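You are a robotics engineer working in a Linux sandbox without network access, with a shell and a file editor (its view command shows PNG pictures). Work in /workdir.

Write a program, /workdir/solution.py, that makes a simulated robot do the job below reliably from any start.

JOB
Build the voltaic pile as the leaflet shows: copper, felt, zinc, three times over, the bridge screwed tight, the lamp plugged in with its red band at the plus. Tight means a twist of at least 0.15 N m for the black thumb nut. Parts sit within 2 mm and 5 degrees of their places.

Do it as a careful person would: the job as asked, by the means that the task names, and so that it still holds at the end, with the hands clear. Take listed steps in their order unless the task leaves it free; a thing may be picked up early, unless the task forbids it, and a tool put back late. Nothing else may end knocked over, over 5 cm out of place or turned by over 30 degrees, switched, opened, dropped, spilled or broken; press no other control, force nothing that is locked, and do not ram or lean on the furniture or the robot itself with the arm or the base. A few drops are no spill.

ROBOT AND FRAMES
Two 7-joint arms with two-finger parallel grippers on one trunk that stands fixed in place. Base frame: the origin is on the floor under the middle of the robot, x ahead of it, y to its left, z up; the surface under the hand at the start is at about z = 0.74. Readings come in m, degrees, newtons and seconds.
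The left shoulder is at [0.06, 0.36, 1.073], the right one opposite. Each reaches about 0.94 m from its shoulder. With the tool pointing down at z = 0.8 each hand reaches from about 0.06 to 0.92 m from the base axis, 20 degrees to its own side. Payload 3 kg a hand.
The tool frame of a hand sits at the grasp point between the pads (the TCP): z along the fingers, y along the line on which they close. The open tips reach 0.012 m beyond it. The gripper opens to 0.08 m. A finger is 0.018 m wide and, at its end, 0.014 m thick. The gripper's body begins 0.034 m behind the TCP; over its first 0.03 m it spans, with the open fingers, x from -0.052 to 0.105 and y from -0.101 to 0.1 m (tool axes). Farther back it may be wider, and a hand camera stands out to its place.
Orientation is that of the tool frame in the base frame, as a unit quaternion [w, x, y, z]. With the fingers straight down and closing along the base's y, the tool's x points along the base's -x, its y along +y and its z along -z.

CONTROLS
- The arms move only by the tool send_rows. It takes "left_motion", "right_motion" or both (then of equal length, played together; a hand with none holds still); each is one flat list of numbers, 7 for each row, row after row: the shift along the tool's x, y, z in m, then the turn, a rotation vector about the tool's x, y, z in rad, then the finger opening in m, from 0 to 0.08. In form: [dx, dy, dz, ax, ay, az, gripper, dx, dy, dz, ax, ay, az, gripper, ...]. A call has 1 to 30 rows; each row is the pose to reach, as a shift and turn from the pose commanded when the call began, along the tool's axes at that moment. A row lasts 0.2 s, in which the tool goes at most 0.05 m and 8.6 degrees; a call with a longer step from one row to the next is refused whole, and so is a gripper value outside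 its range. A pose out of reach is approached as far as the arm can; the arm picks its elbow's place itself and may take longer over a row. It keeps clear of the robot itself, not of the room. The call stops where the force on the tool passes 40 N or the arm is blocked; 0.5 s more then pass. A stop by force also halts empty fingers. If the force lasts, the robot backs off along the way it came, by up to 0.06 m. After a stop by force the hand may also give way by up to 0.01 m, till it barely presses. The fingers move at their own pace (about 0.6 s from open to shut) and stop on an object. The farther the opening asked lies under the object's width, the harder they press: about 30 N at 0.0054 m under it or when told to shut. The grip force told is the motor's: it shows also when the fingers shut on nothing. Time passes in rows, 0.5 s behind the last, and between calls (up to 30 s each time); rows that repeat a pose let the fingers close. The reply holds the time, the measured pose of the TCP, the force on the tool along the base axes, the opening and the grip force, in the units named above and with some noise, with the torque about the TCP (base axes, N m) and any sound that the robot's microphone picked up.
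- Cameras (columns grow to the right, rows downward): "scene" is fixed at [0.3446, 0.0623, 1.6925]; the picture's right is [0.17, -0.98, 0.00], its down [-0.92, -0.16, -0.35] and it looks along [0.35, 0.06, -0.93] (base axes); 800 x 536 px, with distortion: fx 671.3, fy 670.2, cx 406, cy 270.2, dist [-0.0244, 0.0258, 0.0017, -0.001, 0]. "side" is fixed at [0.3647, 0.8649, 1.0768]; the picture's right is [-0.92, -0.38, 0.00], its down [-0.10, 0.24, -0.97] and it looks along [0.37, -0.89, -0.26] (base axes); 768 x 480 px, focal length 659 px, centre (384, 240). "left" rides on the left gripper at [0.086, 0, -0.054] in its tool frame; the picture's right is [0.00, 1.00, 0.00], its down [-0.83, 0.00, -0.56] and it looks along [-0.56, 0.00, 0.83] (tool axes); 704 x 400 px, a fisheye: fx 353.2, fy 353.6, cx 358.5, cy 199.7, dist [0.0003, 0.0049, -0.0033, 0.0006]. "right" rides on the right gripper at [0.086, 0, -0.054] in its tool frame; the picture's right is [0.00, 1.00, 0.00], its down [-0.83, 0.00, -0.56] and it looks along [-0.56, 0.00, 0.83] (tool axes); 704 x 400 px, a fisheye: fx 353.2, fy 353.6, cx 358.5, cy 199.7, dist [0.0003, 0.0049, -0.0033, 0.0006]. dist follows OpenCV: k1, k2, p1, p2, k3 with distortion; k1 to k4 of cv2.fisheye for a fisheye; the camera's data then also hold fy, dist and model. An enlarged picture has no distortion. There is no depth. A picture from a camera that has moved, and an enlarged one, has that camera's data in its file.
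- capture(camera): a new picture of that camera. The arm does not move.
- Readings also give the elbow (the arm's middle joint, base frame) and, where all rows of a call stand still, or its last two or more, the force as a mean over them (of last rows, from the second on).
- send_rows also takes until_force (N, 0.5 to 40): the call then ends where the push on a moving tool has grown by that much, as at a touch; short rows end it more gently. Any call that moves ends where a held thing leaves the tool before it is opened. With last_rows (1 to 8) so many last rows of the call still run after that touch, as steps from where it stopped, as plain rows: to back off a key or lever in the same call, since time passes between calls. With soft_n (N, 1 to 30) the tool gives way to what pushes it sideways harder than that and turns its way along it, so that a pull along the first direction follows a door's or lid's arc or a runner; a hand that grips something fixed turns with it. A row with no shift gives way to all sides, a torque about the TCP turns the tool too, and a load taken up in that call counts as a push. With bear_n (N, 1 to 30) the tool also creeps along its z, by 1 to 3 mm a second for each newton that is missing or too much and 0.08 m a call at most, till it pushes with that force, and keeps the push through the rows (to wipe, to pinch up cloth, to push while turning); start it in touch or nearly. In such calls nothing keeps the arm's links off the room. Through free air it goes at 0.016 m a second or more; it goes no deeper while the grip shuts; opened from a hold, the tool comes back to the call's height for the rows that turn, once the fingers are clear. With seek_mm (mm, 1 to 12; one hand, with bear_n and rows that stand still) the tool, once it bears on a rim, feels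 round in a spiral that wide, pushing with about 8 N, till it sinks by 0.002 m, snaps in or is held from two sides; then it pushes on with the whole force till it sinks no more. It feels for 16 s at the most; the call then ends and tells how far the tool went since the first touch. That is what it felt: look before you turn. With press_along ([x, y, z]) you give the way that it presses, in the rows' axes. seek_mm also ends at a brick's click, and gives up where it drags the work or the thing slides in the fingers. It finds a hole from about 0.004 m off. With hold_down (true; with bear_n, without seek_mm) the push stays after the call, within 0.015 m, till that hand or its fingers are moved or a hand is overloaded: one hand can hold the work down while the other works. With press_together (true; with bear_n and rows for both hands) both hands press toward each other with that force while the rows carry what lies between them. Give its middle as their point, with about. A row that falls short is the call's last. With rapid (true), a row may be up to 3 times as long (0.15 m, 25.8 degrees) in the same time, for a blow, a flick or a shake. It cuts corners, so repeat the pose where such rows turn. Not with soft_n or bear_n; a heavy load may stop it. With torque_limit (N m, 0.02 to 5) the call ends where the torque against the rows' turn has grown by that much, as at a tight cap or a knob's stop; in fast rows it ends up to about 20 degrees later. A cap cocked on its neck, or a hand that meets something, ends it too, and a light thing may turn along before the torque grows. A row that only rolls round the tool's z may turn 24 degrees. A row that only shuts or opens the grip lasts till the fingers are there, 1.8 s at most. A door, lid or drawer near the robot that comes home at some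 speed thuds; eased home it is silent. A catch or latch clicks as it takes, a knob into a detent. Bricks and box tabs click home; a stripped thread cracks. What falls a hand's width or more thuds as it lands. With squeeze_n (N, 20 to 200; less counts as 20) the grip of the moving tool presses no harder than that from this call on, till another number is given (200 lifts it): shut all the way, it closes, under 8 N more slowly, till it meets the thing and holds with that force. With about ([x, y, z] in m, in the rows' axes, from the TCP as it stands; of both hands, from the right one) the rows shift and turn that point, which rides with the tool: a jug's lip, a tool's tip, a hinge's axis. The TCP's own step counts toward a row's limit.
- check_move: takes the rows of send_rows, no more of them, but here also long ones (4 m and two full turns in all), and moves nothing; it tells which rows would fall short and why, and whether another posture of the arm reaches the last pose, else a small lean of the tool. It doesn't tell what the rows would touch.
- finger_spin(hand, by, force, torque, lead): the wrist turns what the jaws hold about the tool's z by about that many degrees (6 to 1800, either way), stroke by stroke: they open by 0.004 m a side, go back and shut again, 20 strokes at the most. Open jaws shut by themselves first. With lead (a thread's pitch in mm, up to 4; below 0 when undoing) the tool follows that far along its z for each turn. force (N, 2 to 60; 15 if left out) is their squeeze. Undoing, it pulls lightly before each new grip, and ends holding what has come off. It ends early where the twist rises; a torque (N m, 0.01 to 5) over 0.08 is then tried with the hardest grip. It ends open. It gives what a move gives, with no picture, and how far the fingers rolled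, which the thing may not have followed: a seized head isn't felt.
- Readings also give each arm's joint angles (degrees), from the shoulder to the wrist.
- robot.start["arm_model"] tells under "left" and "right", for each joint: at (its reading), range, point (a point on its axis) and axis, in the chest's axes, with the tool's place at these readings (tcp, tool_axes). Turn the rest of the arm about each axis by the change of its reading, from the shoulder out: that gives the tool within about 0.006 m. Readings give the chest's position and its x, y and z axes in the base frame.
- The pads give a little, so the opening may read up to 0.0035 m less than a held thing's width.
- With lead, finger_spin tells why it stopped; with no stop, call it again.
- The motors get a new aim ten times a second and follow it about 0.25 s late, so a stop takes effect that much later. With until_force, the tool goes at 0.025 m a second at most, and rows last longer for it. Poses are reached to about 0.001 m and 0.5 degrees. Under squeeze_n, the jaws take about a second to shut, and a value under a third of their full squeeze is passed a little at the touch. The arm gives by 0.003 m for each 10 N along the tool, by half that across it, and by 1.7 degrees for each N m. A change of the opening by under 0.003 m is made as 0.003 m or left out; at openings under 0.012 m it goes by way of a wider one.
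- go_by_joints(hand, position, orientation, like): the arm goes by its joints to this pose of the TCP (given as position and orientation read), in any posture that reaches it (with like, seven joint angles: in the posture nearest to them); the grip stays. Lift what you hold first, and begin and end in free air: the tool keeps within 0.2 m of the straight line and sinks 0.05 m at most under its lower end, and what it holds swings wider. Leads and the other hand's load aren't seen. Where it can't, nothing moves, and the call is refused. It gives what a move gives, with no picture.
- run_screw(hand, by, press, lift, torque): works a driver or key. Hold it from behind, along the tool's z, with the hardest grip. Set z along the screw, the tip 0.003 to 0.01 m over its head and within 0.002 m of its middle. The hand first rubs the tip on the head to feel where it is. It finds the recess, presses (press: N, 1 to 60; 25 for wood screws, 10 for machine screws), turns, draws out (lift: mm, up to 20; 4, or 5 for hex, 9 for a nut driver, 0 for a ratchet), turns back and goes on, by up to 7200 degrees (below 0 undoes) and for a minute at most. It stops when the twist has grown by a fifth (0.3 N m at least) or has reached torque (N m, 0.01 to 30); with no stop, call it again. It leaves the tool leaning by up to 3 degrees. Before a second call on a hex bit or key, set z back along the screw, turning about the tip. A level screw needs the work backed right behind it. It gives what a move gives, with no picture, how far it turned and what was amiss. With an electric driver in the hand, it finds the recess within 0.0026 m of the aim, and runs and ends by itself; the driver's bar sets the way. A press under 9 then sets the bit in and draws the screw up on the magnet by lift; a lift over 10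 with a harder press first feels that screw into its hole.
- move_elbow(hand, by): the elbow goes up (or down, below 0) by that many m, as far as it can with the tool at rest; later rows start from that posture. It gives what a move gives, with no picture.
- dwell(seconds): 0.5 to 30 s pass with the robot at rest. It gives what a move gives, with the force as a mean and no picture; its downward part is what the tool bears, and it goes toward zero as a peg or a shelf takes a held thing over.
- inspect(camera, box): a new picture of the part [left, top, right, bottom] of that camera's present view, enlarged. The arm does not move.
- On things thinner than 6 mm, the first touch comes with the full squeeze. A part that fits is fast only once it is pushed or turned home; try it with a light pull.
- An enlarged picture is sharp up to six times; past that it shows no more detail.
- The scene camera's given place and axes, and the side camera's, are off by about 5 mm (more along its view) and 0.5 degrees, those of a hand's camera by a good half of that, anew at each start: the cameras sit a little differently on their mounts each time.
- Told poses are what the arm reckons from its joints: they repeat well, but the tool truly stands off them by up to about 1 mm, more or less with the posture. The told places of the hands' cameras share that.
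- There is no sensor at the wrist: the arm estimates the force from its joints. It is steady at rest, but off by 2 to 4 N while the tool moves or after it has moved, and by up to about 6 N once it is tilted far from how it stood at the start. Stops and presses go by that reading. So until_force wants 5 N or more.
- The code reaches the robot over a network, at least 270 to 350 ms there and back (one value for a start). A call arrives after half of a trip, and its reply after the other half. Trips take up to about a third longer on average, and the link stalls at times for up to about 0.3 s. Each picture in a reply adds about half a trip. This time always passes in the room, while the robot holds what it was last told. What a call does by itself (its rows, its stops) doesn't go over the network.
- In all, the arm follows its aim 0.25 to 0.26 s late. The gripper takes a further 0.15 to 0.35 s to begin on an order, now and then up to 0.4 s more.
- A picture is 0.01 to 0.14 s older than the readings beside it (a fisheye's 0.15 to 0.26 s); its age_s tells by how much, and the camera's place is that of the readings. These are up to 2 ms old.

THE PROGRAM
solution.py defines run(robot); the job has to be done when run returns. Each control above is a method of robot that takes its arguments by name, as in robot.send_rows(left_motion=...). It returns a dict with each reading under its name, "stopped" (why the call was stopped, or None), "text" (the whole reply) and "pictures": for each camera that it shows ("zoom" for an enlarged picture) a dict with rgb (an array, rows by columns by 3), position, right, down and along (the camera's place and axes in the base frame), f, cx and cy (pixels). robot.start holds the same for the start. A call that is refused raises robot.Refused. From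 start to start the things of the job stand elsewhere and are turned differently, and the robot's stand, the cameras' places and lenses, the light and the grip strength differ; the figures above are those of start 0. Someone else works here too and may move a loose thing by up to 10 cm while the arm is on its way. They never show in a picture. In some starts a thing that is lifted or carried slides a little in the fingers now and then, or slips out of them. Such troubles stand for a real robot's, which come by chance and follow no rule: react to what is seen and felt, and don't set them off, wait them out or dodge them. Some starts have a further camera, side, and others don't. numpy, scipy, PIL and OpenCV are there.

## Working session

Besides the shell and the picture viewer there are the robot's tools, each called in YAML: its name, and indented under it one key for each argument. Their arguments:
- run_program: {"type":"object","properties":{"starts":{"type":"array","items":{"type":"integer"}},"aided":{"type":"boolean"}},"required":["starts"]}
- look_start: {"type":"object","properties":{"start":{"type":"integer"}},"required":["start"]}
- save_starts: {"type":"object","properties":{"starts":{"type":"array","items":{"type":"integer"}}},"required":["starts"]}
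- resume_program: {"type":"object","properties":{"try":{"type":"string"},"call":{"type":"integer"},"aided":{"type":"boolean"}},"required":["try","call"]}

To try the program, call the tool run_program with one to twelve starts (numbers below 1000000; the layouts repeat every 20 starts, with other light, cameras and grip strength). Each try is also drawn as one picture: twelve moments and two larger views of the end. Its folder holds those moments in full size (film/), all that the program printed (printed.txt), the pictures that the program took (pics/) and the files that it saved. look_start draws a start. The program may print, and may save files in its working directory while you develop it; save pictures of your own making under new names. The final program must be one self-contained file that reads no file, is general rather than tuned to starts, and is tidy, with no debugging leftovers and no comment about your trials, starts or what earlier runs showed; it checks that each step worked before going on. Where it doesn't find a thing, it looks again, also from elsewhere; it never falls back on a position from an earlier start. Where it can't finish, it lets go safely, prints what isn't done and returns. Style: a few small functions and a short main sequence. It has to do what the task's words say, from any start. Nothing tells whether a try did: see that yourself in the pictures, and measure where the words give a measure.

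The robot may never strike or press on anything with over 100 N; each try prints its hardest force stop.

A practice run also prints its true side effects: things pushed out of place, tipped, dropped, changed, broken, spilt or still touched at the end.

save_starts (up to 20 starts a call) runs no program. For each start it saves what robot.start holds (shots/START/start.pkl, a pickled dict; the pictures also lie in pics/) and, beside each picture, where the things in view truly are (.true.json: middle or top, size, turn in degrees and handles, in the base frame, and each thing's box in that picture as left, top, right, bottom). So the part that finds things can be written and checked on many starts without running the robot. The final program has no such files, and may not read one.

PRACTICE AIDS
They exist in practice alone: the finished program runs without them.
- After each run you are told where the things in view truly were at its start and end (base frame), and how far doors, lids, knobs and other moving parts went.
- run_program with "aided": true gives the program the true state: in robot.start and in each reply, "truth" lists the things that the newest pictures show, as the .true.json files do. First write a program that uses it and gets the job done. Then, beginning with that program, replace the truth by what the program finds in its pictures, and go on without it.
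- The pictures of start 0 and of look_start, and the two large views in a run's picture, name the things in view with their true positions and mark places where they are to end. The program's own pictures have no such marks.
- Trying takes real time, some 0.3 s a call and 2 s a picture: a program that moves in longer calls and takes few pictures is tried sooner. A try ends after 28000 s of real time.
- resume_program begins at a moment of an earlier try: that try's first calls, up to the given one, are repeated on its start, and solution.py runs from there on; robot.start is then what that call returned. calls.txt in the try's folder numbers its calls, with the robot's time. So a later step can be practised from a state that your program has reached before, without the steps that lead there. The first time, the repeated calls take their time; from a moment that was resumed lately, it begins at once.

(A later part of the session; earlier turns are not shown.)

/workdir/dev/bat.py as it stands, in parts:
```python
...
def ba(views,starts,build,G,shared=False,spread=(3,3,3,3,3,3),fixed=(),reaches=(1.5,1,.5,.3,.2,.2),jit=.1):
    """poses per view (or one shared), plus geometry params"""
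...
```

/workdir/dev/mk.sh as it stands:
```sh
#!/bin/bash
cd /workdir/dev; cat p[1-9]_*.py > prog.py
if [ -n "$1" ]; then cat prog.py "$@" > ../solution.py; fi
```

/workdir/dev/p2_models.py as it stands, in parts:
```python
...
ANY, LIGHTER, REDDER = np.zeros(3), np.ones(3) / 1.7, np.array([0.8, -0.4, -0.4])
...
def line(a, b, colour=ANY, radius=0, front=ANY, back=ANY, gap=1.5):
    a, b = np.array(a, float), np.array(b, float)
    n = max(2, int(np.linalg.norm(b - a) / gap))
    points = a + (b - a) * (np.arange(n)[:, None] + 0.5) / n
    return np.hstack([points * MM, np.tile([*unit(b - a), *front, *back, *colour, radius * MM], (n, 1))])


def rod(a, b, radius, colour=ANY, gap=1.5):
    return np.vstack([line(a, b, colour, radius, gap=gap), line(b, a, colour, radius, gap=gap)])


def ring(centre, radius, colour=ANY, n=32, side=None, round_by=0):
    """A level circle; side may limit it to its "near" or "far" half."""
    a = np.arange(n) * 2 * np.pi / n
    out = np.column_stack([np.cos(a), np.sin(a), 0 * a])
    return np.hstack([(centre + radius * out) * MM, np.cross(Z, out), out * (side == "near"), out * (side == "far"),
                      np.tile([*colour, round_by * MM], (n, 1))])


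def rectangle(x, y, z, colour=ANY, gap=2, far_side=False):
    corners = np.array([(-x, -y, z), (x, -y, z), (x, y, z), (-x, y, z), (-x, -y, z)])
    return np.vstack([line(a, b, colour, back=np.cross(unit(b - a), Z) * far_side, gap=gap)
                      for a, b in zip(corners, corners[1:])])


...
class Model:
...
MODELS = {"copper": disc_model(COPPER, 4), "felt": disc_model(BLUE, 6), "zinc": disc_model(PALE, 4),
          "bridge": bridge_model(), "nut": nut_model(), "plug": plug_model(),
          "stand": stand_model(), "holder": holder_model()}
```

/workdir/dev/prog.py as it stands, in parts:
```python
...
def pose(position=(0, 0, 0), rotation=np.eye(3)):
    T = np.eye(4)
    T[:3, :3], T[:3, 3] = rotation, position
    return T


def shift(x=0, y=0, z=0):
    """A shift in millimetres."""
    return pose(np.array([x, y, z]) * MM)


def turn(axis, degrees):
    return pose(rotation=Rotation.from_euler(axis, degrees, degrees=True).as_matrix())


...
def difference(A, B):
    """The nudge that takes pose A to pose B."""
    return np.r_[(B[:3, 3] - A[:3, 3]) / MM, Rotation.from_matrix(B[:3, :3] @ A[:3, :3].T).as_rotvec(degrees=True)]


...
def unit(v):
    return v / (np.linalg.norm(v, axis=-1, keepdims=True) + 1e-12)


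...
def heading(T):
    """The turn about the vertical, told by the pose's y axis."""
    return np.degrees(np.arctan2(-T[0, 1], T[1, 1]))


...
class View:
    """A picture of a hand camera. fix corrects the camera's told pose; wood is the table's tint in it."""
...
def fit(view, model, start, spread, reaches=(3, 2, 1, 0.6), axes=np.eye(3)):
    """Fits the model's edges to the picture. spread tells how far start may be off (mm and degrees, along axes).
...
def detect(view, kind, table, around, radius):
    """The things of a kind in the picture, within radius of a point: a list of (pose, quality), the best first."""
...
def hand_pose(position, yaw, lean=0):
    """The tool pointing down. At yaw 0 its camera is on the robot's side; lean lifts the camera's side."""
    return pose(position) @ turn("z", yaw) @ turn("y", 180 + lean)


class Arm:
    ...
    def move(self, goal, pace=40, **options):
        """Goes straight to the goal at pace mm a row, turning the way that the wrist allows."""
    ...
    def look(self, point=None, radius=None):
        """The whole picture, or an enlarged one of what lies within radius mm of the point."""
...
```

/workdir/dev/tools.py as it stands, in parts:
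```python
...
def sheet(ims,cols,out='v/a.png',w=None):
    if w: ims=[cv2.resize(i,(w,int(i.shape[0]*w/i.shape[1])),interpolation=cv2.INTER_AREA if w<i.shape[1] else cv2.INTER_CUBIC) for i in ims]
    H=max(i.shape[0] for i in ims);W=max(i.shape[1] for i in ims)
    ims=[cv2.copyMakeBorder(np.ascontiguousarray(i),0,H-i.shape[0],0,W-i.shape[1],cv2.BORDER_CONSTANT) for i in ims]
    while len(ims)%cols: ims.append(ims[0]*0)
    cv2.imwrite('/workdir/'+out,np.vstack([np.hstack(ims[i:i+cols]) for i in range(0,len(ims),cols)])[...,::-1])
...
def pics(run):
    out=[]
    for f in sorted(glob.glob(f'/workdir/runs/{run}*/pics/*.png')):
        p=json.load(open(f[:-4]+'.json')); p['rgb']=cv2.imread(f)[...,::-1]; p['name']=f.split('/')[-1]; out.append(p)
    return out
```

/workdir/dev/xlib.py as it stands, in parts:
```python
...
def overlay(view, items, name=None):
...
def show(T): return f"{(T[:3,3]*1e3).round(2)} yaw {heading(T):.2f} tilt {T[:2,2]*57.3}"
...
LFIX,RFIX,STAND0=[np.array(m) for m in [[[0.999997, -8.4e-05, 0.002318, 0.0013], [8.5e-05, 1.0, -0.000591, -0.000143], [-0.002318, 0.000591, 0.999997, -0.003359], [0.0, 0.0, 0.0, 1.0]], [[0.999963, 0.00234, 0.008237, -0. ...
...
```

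run_program:
  starts: [0]
  aided: true

```text
start 0: the program ran to its end; ended at 85 s after 41 calls; force stops 0; side effects: none; picture: runs/012_start0/film.png
truly, at the start (base frame, m): pile stand middle [0.664, 0.131, 0.78], turned 117.0 degrees; copper disc middle [0.812, 0.395, 0.759], turned -87.0 degrees; felt disc middle [0.669, 0.388, 0.76], turned -87.0 degrees; zinc disc middle [0.663, -0.072, 0.759], turned -90.0 degrees; copper disc middle [0.672, 0.312, 0.759], turned -87.0 degrees; felt disc middle [0.807, -0.072, 0.76], turned -90.0 degrees; zinc disc middle [0.744, 0.316, 0.759], turned -87.0 degrees; copper disc middle [0.735, -0.072, 0.759], turned -90.0 degrees; felt disc middle [0.816, 0.319, 0.76], turned -87.0 degrees; zinc disc middle [0.74, 0.392, 0.759], turned -87.0 degrees; brass bridge middle [0.785, -0.14, 0.759], turned 0.0 degrees; black thumb nut middle [0.778, -0.191, 0.755], turned 160.0 degrees; black thumb nut middle [0.695, -0.187, 0.755], turned -34.0 degrees; lamp plug middle [0.599, -0.166, 0.75], turned 176.0 degrees; fittings board middle [0.735, -0.125, 0.753], turned -90.0 degrees; disc board middle [0.742, 0.354, 0.75], turned -87.0 degrees
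truly, at the end (base frame, m): pile stand middle [0.664, 0.131, 0.78], turned 117.0 degrees; copper disc middle [0.812, 0.395, 0.759], turned -87.0 degrees; felt disc middle [0.669, 0.388, 0.76], turned -87.0 degrees; zinc disc middle [0.663, -0.072, 0.759], turned -90.0 degrees; copper disc middle [0.672, 0.312, 0.759], turned -87.0 degrees; felt disc middle [0.807, -0.072, 0.76], turned -90.0 degrees; zinc disc middle [0.744, 0.316, 0.759], turned -87.0 degrees; copper disc middle [0.735, -0.072, 0.759], turned -90.0 degrees; felt disc middle [0.816, 0.319, 0.76], turned -87.0 degrees; zinc disc middle [0.74, 0.392, 0.759], turned -87.0 degrees; brass bridge middle [0.785, -0.14, 0.759], turned 0.0 degrees; black thumb nut middle [0.778, -0.191, 0.755], turned 160.0 degrees; black thumb nut middle [0.695, -0.187, 0.755], turned -34.0 degrees; lamp plug middle [0.599, -0.166, 0.75], turned 176.0 degrees; fittings board middle [0.735, -0.125, 0.753], turned -90.0 degrees; voltaic pile leaflet middle [0.985, 0.023, 0.873], turned -94.0 degrees
zinc [662.66 -70.22 757.42] yaw -0.00 tilt [-0.51  0.54] q 0.9
zinc [662.26 -71.99 757.14] yaw 0.00 tilt [-0.68 -0.49] q 0.95
zinc [663.86 -72.28 757.14] yaw -0.00 tilt [ 0.59 -0.86] q 0.86
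zinc [664.84 -70.62 758.44] yaw 0.00 tilt [0.18 0.04] q 0.95
zinc [663.79 -72.   756.29] yaw -0.03 tilt [ 1.39 -2.39] q 0.59
zinc [662.   -72.12 756.87] yaw 0.00 tilt [-0.15 -0.23] q 0.95
zinc [664.31 -72.53 756.93] yaw -0.00 tilt [ 0.41 -0.29] q 0.98
zinc [665.12 -70.33 757.14] yaw 0.00 tilt [0.26 0.22] q 0.97
210 [692.85  76.48 818.52] yaw 117.27 tilt [ 0.03 -0.03] 0.9
210 [693.19  76.78 818.58] yaw 117.33 tilt [0.27 0.19] 0.87
120 [692.81  76.32 818.51] yaw 117.31 tilt [ 0.04 -0.04] 0.87
120 [693.01  76.21 818.41] yaw 117.29 tilt [ 0.21 -0.14] 0.87
30 [692.48  76.44 818.53] yaw 117.30 tilt [ 0.02 -0.05] 0.86
30 [692.47  76.31 818.46] yaw 117.32 tilt [-0.02 -0.16] 0.89
-60 [692.84  76.31 818.31] yaw 117.33 tilt [ 0.02 -0.02] 0.99
-60 [692.73  76.53 818.34] yaw 117.31 tilt [-0.08  0.19] 0.99
```

```bash
cd /workdir/dev; ./mk.sh; cat > t.py <<'E'
from bat import *
Z_=[p for p in pics('012') if 'zoom' in p['name']]
def build(g):
    c,t,R=.5,g['t'],g['R']
    return np.vstack([ring((t-c)*Z,R-c,n=64,side='far',round_by=.45),ring(c*Z,R-c,n=64,side='near',round_by=.45),ring(t*Z,g['r'])])
views=[View(p,RFIX) for p in Z_[:8]]
print([(p['f'],p['cx'],p['cy']) for p in Z_[:8]])
for sl in (slice(0,8),slice(0,4),slice(5,8)):
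    g,Ts=ba(views[sl],[pose((.6635,-.0713,.7565))]*len(views[sl]),build,dict(R=21.7,t=4,r=4.5),shared=True,spread=(3,3,3,.5,.5,.01),reaches=(2,1.5,1,.5,.3,.2,.15))
    for T in Ts: print(show(T))
sheet([overlay(v,[(dataclasses.replace(MODELS['copper'],edges=build(g)),T)]) for v,T in zip(views[sl],Ts)],3,w=500)
E
OMP_NUM_THREADS=1 python3 t.py
```

```text
[(1389.5, 360.2, 346.3), (1396.9, 347.5, 348.4), (1396.9, 351.9, 356.9), (1396.9, 351.9, 352.8), (877.9, 358.3, 112.1), (877.9, 348.6, 113.6), (881.8, 343.8, 111.0), (886.2, 355.0, 109.0)]
med res mm 0.015191242595102955 {'R': 22.06, 't': 4.05, 'r': 4.55}
[663.33 -71.26 755.6 ] yaw -0.00 tilt [ 0.08 -0.4 ]
[663.25 -71.37 755.4 ] yaw -0.00 tilt [ 0.49 -0.  ]
[663.29 -71.33 755.48] yaw -0.00 tilt [0.07 0.35]
[663.26 -71.61 755.71] yaw 0.00 tilt [-0.15 -0.  ]
[663.34 -71.23 755.59] yaw -0.00 tilt [ 0.06 -0.01]
[663.41 -71.26 755.64] yaw -0.00 tilt [ 0.09 -0.02]
[663.46 -71.14 755.74] yaw -0.00 tilt [ 0.22 -0.01]
[663.62 -71.23 755.87] yaw 0.00 tilt [0.06 0.05]
med res mm 0.015354391838628512 {'R': 21.81, 't': 0.83, 'r': 4.49}
[662.84 -70.46 760.18] yaw 0.00 tilt [ 0.17 -0.27]
[663.81 -71.04 758.12] yaw 0.00 tilt [0.18 0.06]
[662.98 -70.79 758.22] yaw 0.00 tilt [0.15 0.07]
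[664.07 -71.11 760.31] yaw -0.00 tilt [-0.16  0.06]
med res mm 0.012207175375752603 {'R': 22.09, 't': 4.01, 'r': 4.54}
[663.43 -71.24 755.65] yaw -0.00 tilt [ 0.12 -0.06]
[663.44 -71.1  755.74] yaw -0.00 tilt [ 0.2  -0.05]
[663.56 -71.26 755.85] yaw -0.00 tilt [0.1  0.09]
```

```bash
cd /workdir/dev; cat > t.py <<'E'
from bat import *
def cmp(w,n):
    s=w['f']/n['f']; M=np.array([[s,0,w['cx']-.25-s*(n['cx']-.25)],[0,s,w['cy']-.25-s*(n['cy']-.25)]],np.float32)
    a=cv2.warpAffine(w['rgb'],M,(704,704),flags=cv2.INTER_CUBIC|cv2.WARP_INVERSE_MAP).mean(2).astype('f4'); b=cv2.GaussianBlur(n['rgb'].mean(2).astype('f4'),(0,0),.7/s)
    cc,W=cv2.findTransformECC(b,a,np.eye(2,3,dtype='f4'),cv2.MOTION_AFFINE)
    print(w['f'],n['f'],round(cc,3),W.ravel().round(4).tolist())
Z_=[p for p in pics('012') if 'zoom' in p['name']]
for i in (8,10,12,14): cmp(Z_[i],Z_[i+1])
Z_=[p for p in pics('011') if 'zoom' in p['name']]
for i in (1,4,7): cmp(Z_[i+1],Z_[i])
for i in (1,2): print({k:v for k,v in Z_[i].items() if k!='rgb'})
E
OMP_NUM_THREADS=1 python3 t.py
```

```text
367.6 2626.2 0.994 [1.0081000328063965, 0.0008999999845400453, -3.5114998817443848, 0.001500000013038516, 0.9980000257492065, -0.8931999802589417]
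497.7 2626.2 0.983 [1.0026999711990356, 0.002400000113993883, -3.0027999877929688, 0.006599999964237213, 1.0016000270843506, -1.9917000532150269]
372.6 2626.2 0.993 [1.0009000301361084, -0.0032999999821186066, 0.18359999358654022, 0.0010999999940395355, 0.9988999962806702, -0.2791999876499176]
483.8 2626.2 0.996 [1.0069999694824219, 0.00139999995008111, -3.352400064468384, -0.00039999998989515007, 0.9983000159263611, -0.2712000012397766]
384.8 874.0 0.806 [0.9884999990463257, -0.0038999998942017555, 7.3119001388549805, -0.000699999975040555, 0.9990000128746033, 0.6032000184059143]
383.6 870.1 0.76 [0.9873999953269958, -0.0031999999191612005, 7.695899963378906, -0.000699999975040555, 0.9987999796867371, 0.7129999995231628]
382.4 874.0 0.73 [0.9904999732971191, -0.003800000064074993, 6.34060001373291, -0.00039999998989515007, 0.9994999766349792, 0.3783999979496002]
{'position': [0.6058, 0.0767, 0.9169], 'right': [-0.0004, 1.0, -0.0006], 'down': [0.8277, 0.0007, 0.5612], 'along': [0.5612, -0.0003, -0.8277], 'f': 874.0, 'cx': 343.9, 'cy': 114.3, 'age_s': 0.197, 'name': '014_zoom.png'}
{'position': [0.6058, 0.0767, 0.9168], 'right': [-0.0004, 1.0, -0.0007], 'down': [0.8277, 0.0007, 0.5612], 'along': [0.5612, -0.0003, -0.8277], 'f': 384.8, 'cx': 134.4, 'cy': 353.7, 'age_s': 0.211, 'name': '015_zoom.png'}
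```

```bash
cd /workdir/dev; cat > x2.py <<'E'
def run(robot):
    L,R=Arm(robot,'left'),Arm(robot,'right'); L.fix,R.fix,stand=LFIX,RFIX,STAND0@shift(1,0,-1.1)
    L.move(hand_pose((.4,.55,1.05),0))
    for name,p,low,rad,yaws in (('copper',(.735,-.072,.759),.778,34,(-60,30,120,200)),('felt',(.807,-.072,.76),.778,34,(-80,0,90)),('bridge',(.785,-.14,.759),.785,62,(-80,0,100)),
        ('nut',(.695,-.187,.755),.785,22,(-70,20,110,200)),('holder',(.666,-.144,.76),.785,34,(200,110,20,-70)),('plug',(.599,-.166,.75),.78,34,(-70,20,110,200)),
        ('socket',tuple((stand@shift(78,0,0))[:3,3]),.785,30,(210,120,30,-50)),('stud',tuple((stand@shift(12,0,50))[:3,3]),.84,18,(-60,30,120,210))):
        R.move(hand_pose((*p[:2],.9),yaws[0]))
        for yaw in yaws:
            for z in (p[2]+.075,low):
                if name=='socket' and z==low: z=.82
                R.move(hand_pose((*p[:2],z),yaw)); R.look(np.array(p),rad)
            R.move(hand_pose((*p[:2],p[2]+.075),yaw))
        R.move(hand_pose((*p[:2],.9),yaw))
E
./mk.sh xlib.py x2.py
```

```text
(no output)
```

run_program:
  starts: [0]
  aided: true

```text
start 0: the program ran to its end; ended at 312 s after 170 calls; force stops 0; side effects: none; picture: runs/013_start0/film.png
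truly, at the start (base frame, m): pile stand middle [0.664, 0.131, 0.78], turned 117.0 degrees; copper disc middle [0.812, 0.395, 0.759], turned -87.0 degrees; felt disc middle [0.669, 0.388, 0.76], turned -87.0 degrees; zinc disc middle [0.663, -0.072, 0.759], turned -90.0 degrees; copper disc middle [0.672, 0.312, 0.759], turned -87.0 degrees; felt disc middle [0.807, -0.072, 0.76], turned -90.0 degrees; zinc disc middle [0.744, 0.316, 0.759], turned -87.0 degrees; copper disc middle [0.735, -0.072, 0.759], turned -90.0 degrees; felt disc middle [0.816, 0.319, 0.76], turned -87.0 degrees; zinc disc middle [0.74, 0.392, 0.759], turned -87.0 degrees; brass bridge middle [0.785, -0.14, 0.759], turned 0.0 degrees; black thumb nut middle [0.778, -0.191, 0.755], turned 160.0 degrees; black thumb nut middle [0.695, -0.187, 0.755], turned -34.0 degrees; lamp plug middle [0.599, -0.166, 0.75], turned 176.0 degrees; fittings board middle [0.735, -0.125, 0.753], turned -90.0 degrees; disc board middle [0.742, 0.354, 0.75], turned -87.0 degrees
truly, at the end (base frame, m): pile stand middle [0.664, 0.131, 0.78], turned 117.0 degrees; copper disc middle [0.812, 0.395, 0.759], turned -87.0 degrees; felt disc middle [0.669, 0.388, 0.76], turned -87.0 degrees; zinc disc middle [0.663, -0.072, 0.759], turned -90.0 degrees; copper disc middle [0.672, 0.312, 0.759], turned -87.0 degrees; felt disc middle [0.807, -0.072, 0.76], turned -90.0 degrees; zinc disc middle [0.744, 0.316, 0.759], turned -87.0 degrees; copper disc middle [0.735, -0.072, 0.759], turned -90.0 degrees; felt disc middle [0.816, 0.319, 0.76], turned -87.0 degrees; zinc disc middle [0.74, 0.392, 0.759], turned -87.0 degrees; brass bridge middle [0.785, -0.14, 0.759], turned 0.0 degrees; black thumb nut middle [0.778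, -0.191, 0.755], turned 160.0 degrees; black thumb nut middle [0.695, -0.187, 0.755], turned -34.0 degrees; lamp plug middle [0.599, -0.166, 0.75], turned 176.0 degrees; disc board middle [0.742, 0.354, 0.75], turned -87.0 degrees; fittings board middle [0.735, -0.125, 0.753], turned -90.0 degrees
```

```bash
cd /workdir/dev; python3 - <<'E'
from tools import *
P=[p for p in pics('013') if 'zoom' in p['name']]
print(len(P)); sheet([P[i]['rgb'] for i in (14,15,20,21,28,29,36,37,38,39,40,41,42,43,44,45,52,53)],6,w=280)
E
```

```text
60
```

View /workdir/v/a.png

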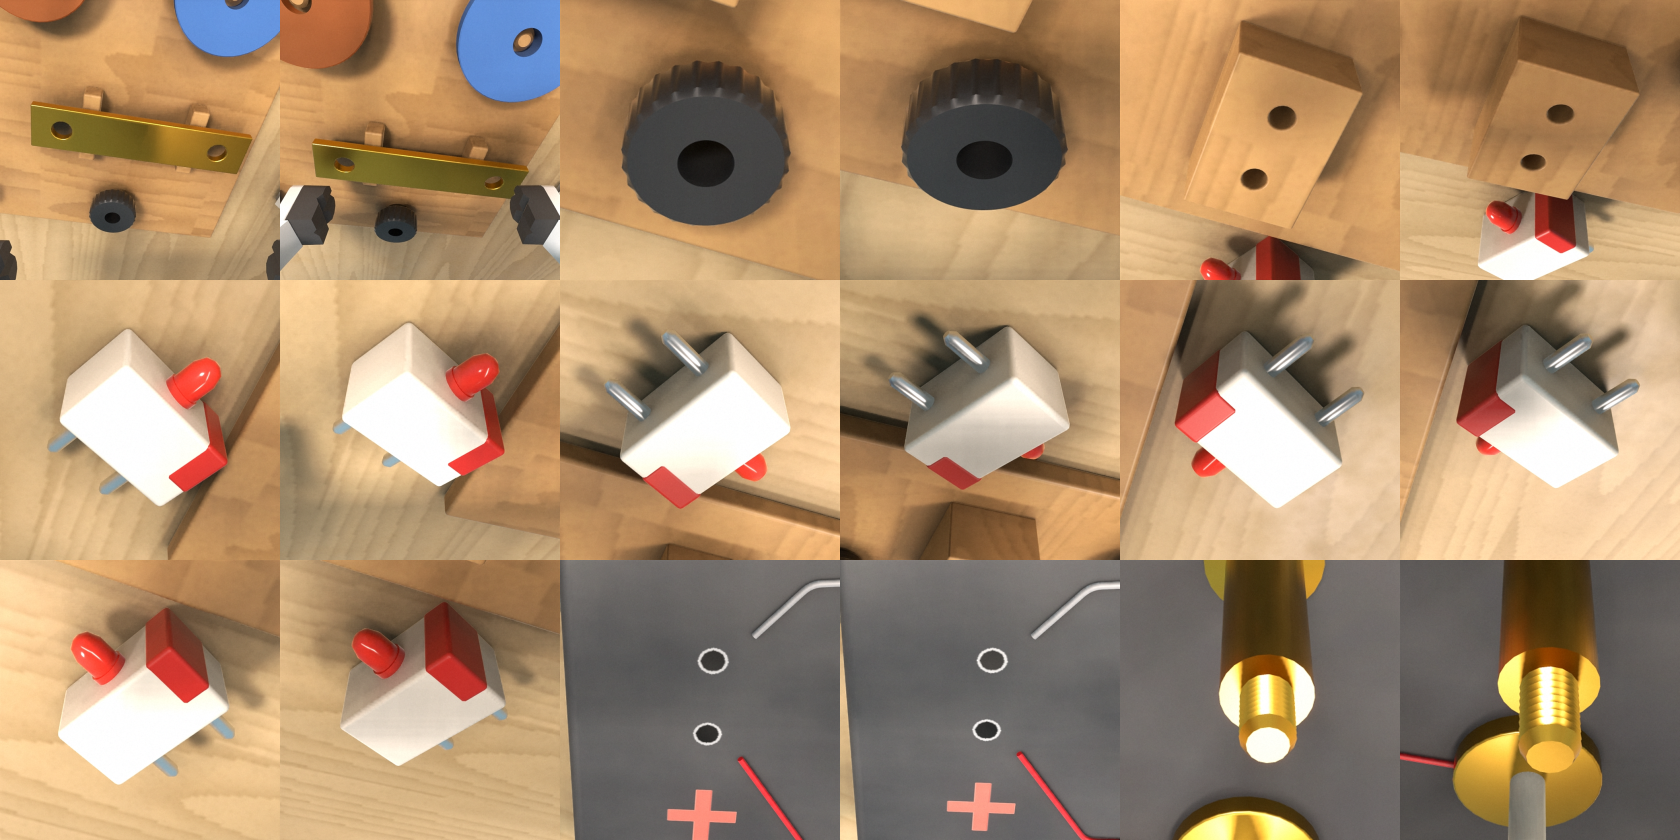

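```bash
cd /workdir/dev; cat > t.py <<'E'
from bat import *
Z_=[View(p,RFIX) for p in pics('013') if 'zoom' in p['name']]
ims=[]
def do(name,idx,T0,build,G,pre=None,spread=(3,3,3,.2,.2,.01),reaches=(1.5,1,.5,.3,.2,.15),fixed=()):
    views=[Z_[i] for i in idx]; print(name,end=' ')
    g,Ts=ba(views,[T0]*len(views),build,G,shared=True,spread=spread,reaches=reaches,fixed=fixed)
    p=np.array([T[:3,3] for T in Ts])*1e3; print('   ',p.mean(0),p.std(0),round(heading(Ts[0]),1))
    ims.extend(overlay(views[i],[(Model(build(g),None,None,None,None),Ts[i])]) for i in (1,-1)); return Ts[0]
def disc(g):
    c,t,R=.5,g['t'],g['R']
    return np.vstack([ring((t-c)*Z,R-c,n=64,side='far',round_by=.45),ring(c*Z,R-c,n=64,side='near',round_by=.45),ring(t*Z,g['r'])])
do('copper',range(0,8),pose((.7355,-.0713,.7558)),disc,dict(R=22,t=4,r=4.5))
do('felt',range(8,14),pose((.8073,-.0713,.7558)),disc,dict(R=22,t=6,r=4.5))
def bridge(g):
    x,y,t,c=g['x'],g['y'],g['t'],.4; E=[ring((s*g['h'],0,t),g['r']) for s in(1,-1)]
    C=np.array([(-x+c,-y+c),(x-c,-y+c),(x-c,y-c),(-x+c,y-c),(-x+c,-y+c)])
    for (a,b),n in zip(zip(C,C[1:]),(40,10,40,10)):
        o=np.cross(unit(np.r_[b-a,0]),Z); gap=np.linalg.norm(b-a)/(n+.5)
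        E+=[line((*a,t-c),(*b,t-c),radius=c,back=o,gap=gap),line((*b,c),(*a,c),radius=-c,front=o,gap=gap)]
    return np.vstack(E)
do('bridge',range(14,20),pose((.785,-.1395,.7562)),bridge,dict(x=51,y=11,t=4,h=37,r=4.75),spread=(3,3,3,.2,.2,2))
do('nut',range(20,28),pose((.695,-.187,.7475)),lambda g:np.vstack([ring(14*Z,g['R'],n=48,side='far'),ring(14*Z,g['R2'],n=48,side='near'),ring(14*Z,g['r'],-LIGHTER,40),ring(g['z']*Z,12.5,n=48,side='near')]),dict(R=11.8,R2=11.8,r=4.3,z=4))
do('holder',range(28,36),pose((.666,-.144,.7655))@turn('z',90),lambda g:np.vstack([ring((0,s*g['h'],0),g['r'],-LIGHTER) for s in(1,-1)]+[rectangle(g['x'],g['y'],0,gap=g['x']/8.3)]),dict(x=14.8,y=21.8,h=9.5,r=3.3),spread=(3,3,3,.2,.2,2))
S=STAND0@shift(0,0,-1.1); S[:2,3]=.6643,.1315
do('socket',range(44,52),S@shift(78,0,0),lambda g:np.vstack([ring((0,s*g['h'],0),g['r'],-LIGHTER) for s in(1,-1)]+[ring((0,s*g['h'],0),g['R'],LIGHTER) for s in(1,-1)]),dict(h=9.5,r=2.45,R=3.3),spread=(3,3,3,.01,.01,1),reaches=(1,.5,.3,.2,.15))
print(show(S@shift(78,0,0)))
do('stud',range(52,60),S@shift(12,0,0),lambda g:np.vstack([ring(59*Z,g['r']),ring(g['z']*Z,g['R']),rod(53*Z,56*Z,g['s'],gap=.5)]),dict(r=2.9,z=46,R=7,s=4),spread=(3,3,3,.01,.01,.01),reaches=(1,.5,.3,.2,.15))
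print(show(S@shift(12,0,0)))
sheet(ims,5,w=340)
E
OMP_NUM_THREADS=1 python3 t.py
```

```text
copper med res mm 0.015354168888657213 {'R': 22.03, 't': 4.05, 'r': 4.54}
    [735.36 -71.15 755.79] [0.1  0.07 0.11] 0.0
felt med res mm 0.010956361840030921 {'R': 22.04, 't': 6.06, 'r': 4.55}
    [807.53 -71.32 755.71] [0.09 0.08 0.12] -0.0
bridge med res mm 0.03533649843616139 {'x': 50.78, 'y': 10.97, 't': 3.76, 'h': 36.8, 'r': 4.69}
    [ 785.28 -139.19  755.99] [0.18 0.17 0.21] 0.3
nut med res mm 0.007383098706774296 {'R': 12.04, 'R2': 12.03, 'r': 4.36, 'z': 4.4}
    [ 695.35 -186.33  747.22] [0.11 0.1  0.11] 0.0
holder Traceback (most recent call last):
  File "/workdir/dev/t.py", line 23, in <module>
    do('holder',range(28,36),pose((.666,-.144,.7655))@turn('z',90),lambda g:np.vstack([ring((0,s*g['h'],0),g['r'],-LIGHTER) for s in(1,-1)]+[rectangle(g['x'],g['y'],0,gap=g['x']/8.3)]),dict(x=14.8,y=21.8,h=9.5,r=3.3),spread=(3,3,3,.2,.2,2))
    ~~^^^^^^^^^^^^^^^^^^^^^^^^^^^^^^^^^^^^^^^^^^^^^^^^^^^^^^^^^^^^^^^^^^^^^^^^^^^^^^^^^^^^^^^^^^^^^^^^^^^^^^^^^^^^^^^^^^^^^^^^^^^^^^^^^^^^^^^^^^^^^^^^^^^^^^^^^^^^^^^^^^^^^^^^^^^^^^^^^^^^^^^^^^^^^^^^^^^^^^^^^^^^^^^^^^^^^^^^^^^^^^^^^^^^^^^^^^
  File "/workdir/dev/t.py", line 6, in do
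    g,Ts=ba(views,[T0]*len(views),build,G,shared=True,spread=spread,reaches=reaches,fixed=fixed)
         ~~^^^^^^^^^^^^^^^^^^^^^^^^^^^^^^^^^^^^^^^^^^^^^^^^^^^^^^^^^^^^^^^^^^^^^^^^^^^^^^^^^^^^^
  File "/workdir/dev/bat.py", line 21, in ba
    r=least_squares(res,x,loss='cauchy',f_scale=max(1,reach*3),max_nfev=15,diff_step=None,x_scale=1); x=r.x
    return func(*args, **kwargs)
    result = trf(vector_fun.fun, vector_fun.jac, x0, f0, J0, lb, ub, ftol, xtol,
                 gtol, max_nfev, x_scale, loss_function, tr_solver,
                 tr_options.copy(), verbose, callback=callback_wrapped)
    return trf_no_bounds(
        fun, jac, x0, f0, J0, ftol, xtol, gtol, max_nfev, x_scale,
        loss_function, tr_solver, tr_options, verbose, callback=callback)
    f_new = fun(x_new)
    self._update_fun()
    ~~~~~~~~~~~~~~~~^^
    self.f = self.fun_wrapped(xp_copy(self.x))
             ~~~~~~~~~~~~~~~~^^^^^^^^^^^^^^^^^
    return np.atleast_1d(self.fun(x))
                         ~~~~~~~~^^^
    return self.f(x, *self.args, **self.kwargs)
           ~~~~~~^^^^^^^^^^^^^^^^^^^^^^^^^^^^^^
  File "/workdir/dev/bat.py", line 20, in res
    return np.concatenate([np.sum((v.project(edge_points(v,e[idx],T)[0])-pix)*nn,1)/sc/.05 for v,T,(idx,pix,nn,sc) in zip(views,Ts,E)]+[(x-x0)*pri])
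                                                           ~^^^^^
IndexError: index 126 is out of bounds for axis 0 with size 126
```

View /workdir/v/a.png

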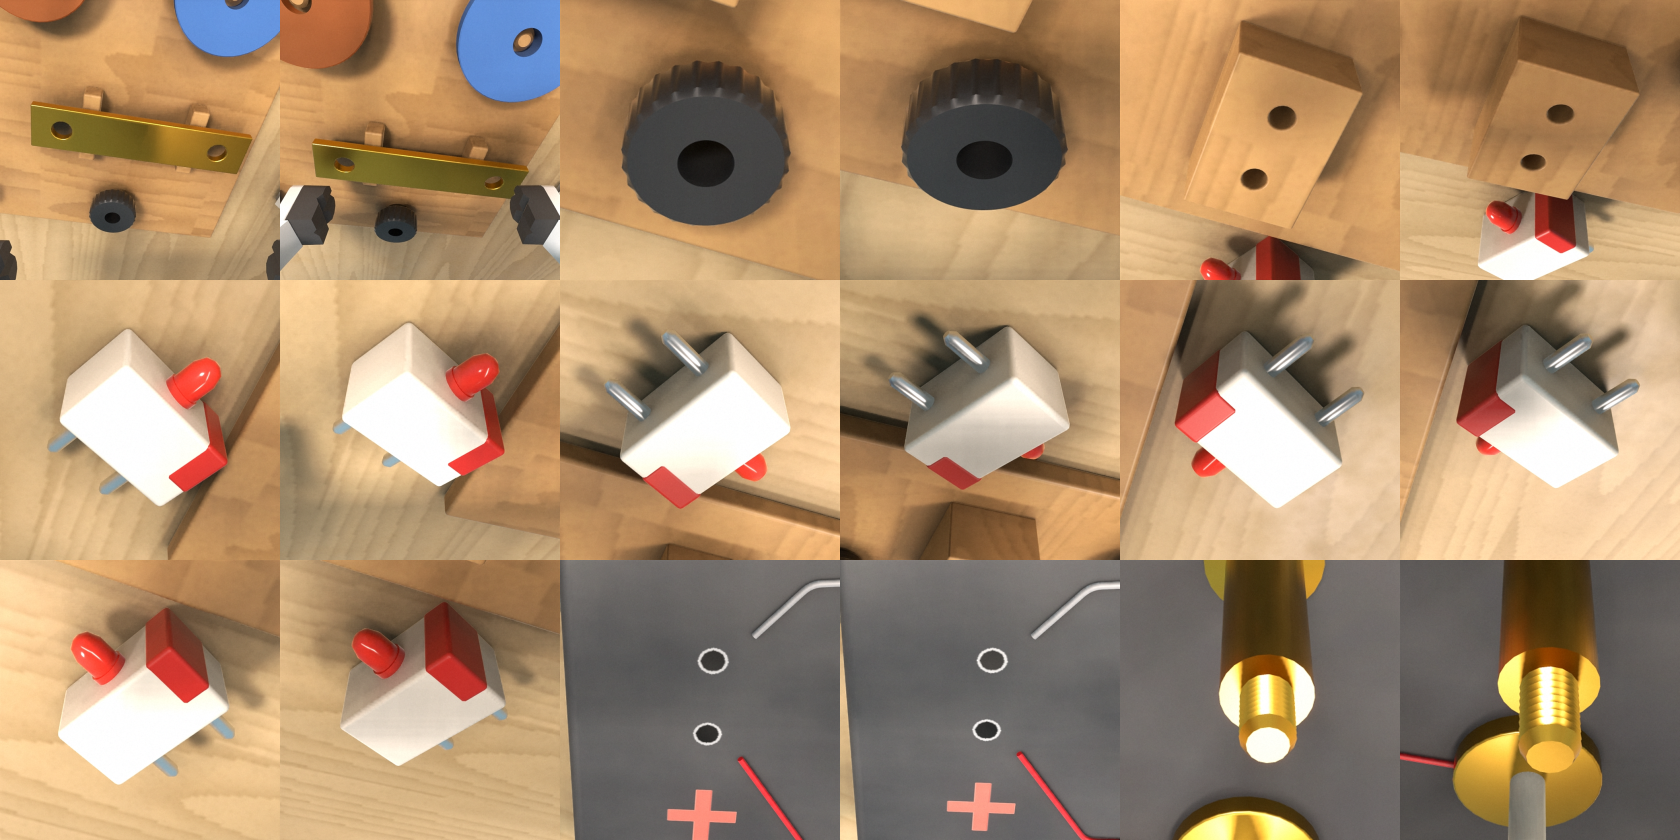

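```bash
cd /workdir/dev; cat >> bat.py <<'E'
def line(a,b,colour=ANY,radius=0,front=ANY,back=ANY,gap=None,n=12):
    return P_line(a,b,colour,radius,front,back,np.linalg.norm(np.subtract(b,a))/(n+.5))
P_line=P.line; P.line=line
E
python3 - <<'E'
s=open('t.py').read()
import re
L=[l for l in s.split('\n') if not l.startswith(("do('copper","do('felt","do('nut","sheet("))]
s='\n'.join(L)
s=s.replace("gap=gap)","n=n)").replace("gap=gap),","n=n),").replace("line((*b,c),(*a,c),radius=-c","line((*a,c),(*b,c),radius=-c")
s+='''
def plug(g):
    half,middle,corner=np.array([g['x'],g['y'],g['z']]),g['z']*Z,g['c']
    edges=[rod((2*g['z']+2.5)*Z,(2*g['z']+6)*Z,g['led'],REDDER)]
    faces=[sign*axis for axis in (X,Y,Z) for sign in (1,-1)]
    for front,back in product(faces,faces):
        along=np.cross(front,back)
        if along.any():
            centre,reach=middle+(front+back)*(half-corner),along*(half-3)
            edges.append(line(centre-reach,centre+reach,ANY,corner,front,back))
    for s in (1,-1):
        edges+=[rod((0,g['h']*s,-2),(0,g['h']*s,-11),g['r']),
          line(*[((g['x']+.2)*s,g['by'],20),((g['x']+.2)*s,g['by'],10)][::s],REDDER,front=s*X),
          line(*[((g['x']+.2)*s,12,g['bz']),((g['x']+.2)*s,16,g['bz'])][::s],REDDER,front=s*X)]
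        edges+=[line((0,g['h']*s-.5,-g['L']),(0,g['h']*s+.5,-g['L']),n=2)]
    edges+=[line((-8,g['by'],2*g['z']+.2),(8,g['by'],2*g['z']+.2),REDDER,front=Z),line((8,g['y']+.2,g['bz']),(-8,g['y']+.2,g['bz']),REDDER,front=Y)]
    return np.vstack(edges)
v=Z_[38]; v.wood=None
D=detect(View(pics('013')[1] if 0 else [p for p in pics('013') if 'zoom' in p['name']][40],RFIX,View([p for p in pics('013') if p['name']=='000_right.png'][0],RFIX).wood),'plug',.7393,np.array([.599,-.166]),.04)
print([(show(T),q) for T,q in D])
T=do('plug',range(36,44),D[0][0],plug,dict(x=10.1,y=17.6,z=11,c=1,led=4,h=9.5,r=2,by=10.7,bz=8.5,L=14),spread=(3,3,3,2,2,2))
print(T)
sheet(ims,5,w=340)
'''
open('t.py','w').write(s)
E
OMP_NUM_THREADS=1 python3 t.py
```

```text
bridge med res mm 0.033811017724383934 {'x': 50.89, 'y': 10.97, 't': 1.34, 'h': 36.86, 'r': 4.68}
    [ 785.27 -139.12  758.29] [0.14 0.13 0.28] 0.1
holder med res mm 0.02996239885133198 {'x': 14.84, 'y': 21.94, 'h': 9.51, 'r': 3.27}
    [ 667.49 -144.29  764.43] [0.19 0.12 0.27] 90.1
socket med res mm 0.019560651762806514 {'h': 9.51, 'r': 2.49, 'R': 3.17}
    [628.68 201.08 759.33] [0.12 0.09 0.11] 117.3
[628.61 200.86 759.52] yaw 117.23 tilt [ 0.02 -0.04]
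stud med res mm 0.019118701235216834 {'r': 3.0, 'z': 46.61, 'R': 7.01, 's': 4.0}
    [658.83 142.46 759.23] [0.06 0.09 0.17] 117.2
[658.81 142.17 759.47] yaw 117.23 tilt [ 0.02 -0.04]
[('[ 595.16 -175.92  751.1 ] yaw -118.18 tilt [27.05 50.51]', np.float64(0.7403477222849819))]
plug med res mm 0.022616467561928907 {'x': 10.07, 'y': 17.68, 'z': 10.66, 'c': 0.16, 'led': 3.99, 'h': 9.46, 'r': 1.99, 'by': 10.87, 'bz': 8.0, 'L': 13.62}
    [ 595.36 -174.85  749.91] [0.49 0.48 0.34] -115.8
[[-0.    0.9   0.44  0.6 ]
 [ 0.02 -0.44  0.9  -0.17]
 [ 1.    0.01 -0.02  0.75]
 [ 0.    0.    0.    1.  ]]
```

View /workdir/v/a.png

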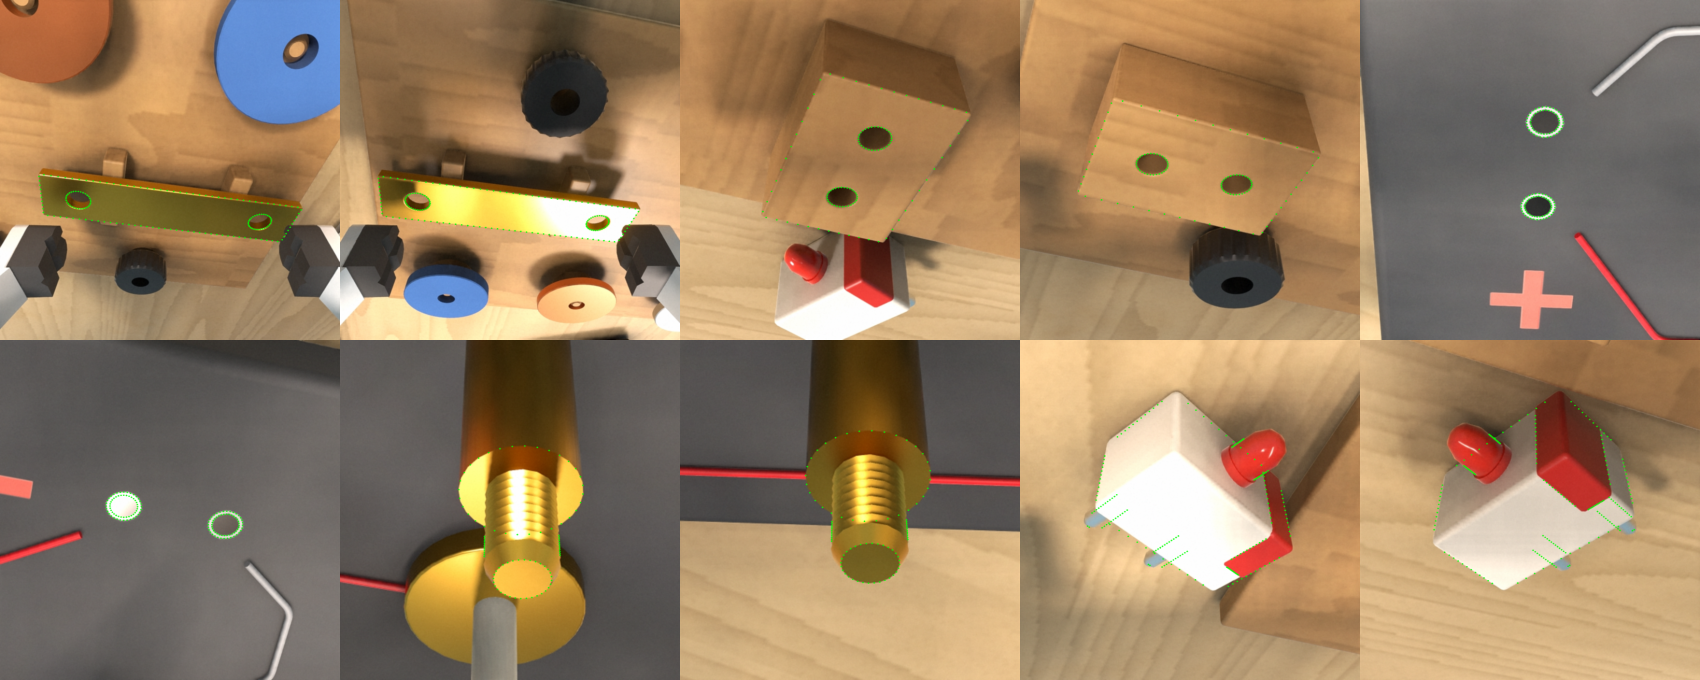

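```bash
cd /workdir/dev; python3 - <<'E'
s=open('t.py').read()
L=[l for l in s.split('\n') if not l.startswith(("do(","sheet(","print(","T=do","D=detect","v=Z_"))]
s='\n'.join(L)
s+='''
T0=pose((.5954,-.175,.7497),Rotation.from_matrix(np.array([[0,.9,.44],[0,-.44,.9],[1,0,0]])).as_matrix())
G=dict(x=10.,y=17.5,z=11,c=1,led=4,h=9.5,r=2,by=10.87,bz=8.,L=14)
views=Z_[36:44]
for v in views: print(difference(T0,fit(v,Model(plug(G),None,None,None,None),T0,(3,3,3,5,5,5),(3,2,1,.6,.3))[0]))
g,Ts=ba(views,[T0]*8,plug,G,shared=True,spread=(3,3,3,3,3,3),reaches=(2,2,1.5,1.5,1,1,.5,.3,.2),fixed=('c',))
for T in Ts: print(difference(T0,T))
sheet([overlay(v,[(Model(plug(g),None,None,None,None),T)]) for v,T in list(zip(views,Ts))[1::2]],2,w=704)
'''
open('t2.py','w').write(s)
E
OMP_NUM_THREADS=1 python3 t2.py
```

```text
[-1.18  2.01  1.75  0.6   1.85 -1.75]
[-1.32  2.3   1.24  0.41  1.   -1.96]
[-2.05 -0.22  1.98 -1.28  0.43 -1.75]
[-2.08 -0.18  1.09 -0.86 -0.32 -1.54]
[ 0.08 -1.18  2.26 -1.04 -0.31 -1.5 ]
[ 0.08 -1.04  1.01 -1.96 -0.5  -1.63]
[ 0.31  0.38  1.15 -1.44  0.56 -1.02]
[ 0.4   0.39  0.83 -1.43  0.43 -0.61]
med res mm 0.018012178874774194 {'x': 10.4, 'y': 17.91, 'z': 10.9, 'c': 1.0, 'led': 4.01, 'h': 9.5, 'r': 2.01, 'by': 11.06, 'bz': 8.45, 'L': 13.54}
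[-0.68  0.43 -0.66 -0.18  0.2  -1.81]
[-0.67  0.37 -0.58 -0.07  0.2  -1.86]
[-0.64  0.25 -0.84 -0.07  0.21 -1.81]
[-0.72  0.37 -0.65 -0.07  0.21 -1.8 ]
[-0.79  0.29 -0.51 -0.06  0.21 -1.82]
[-0.72  0.38 -0.65 -0.09  0.21 -1.81]
[-0.64  0.2  -0.43 -0.09  0.22 -1.7 ]
[-0.77  0.24 -0.46 -0.08  0.2  -1.76]
```

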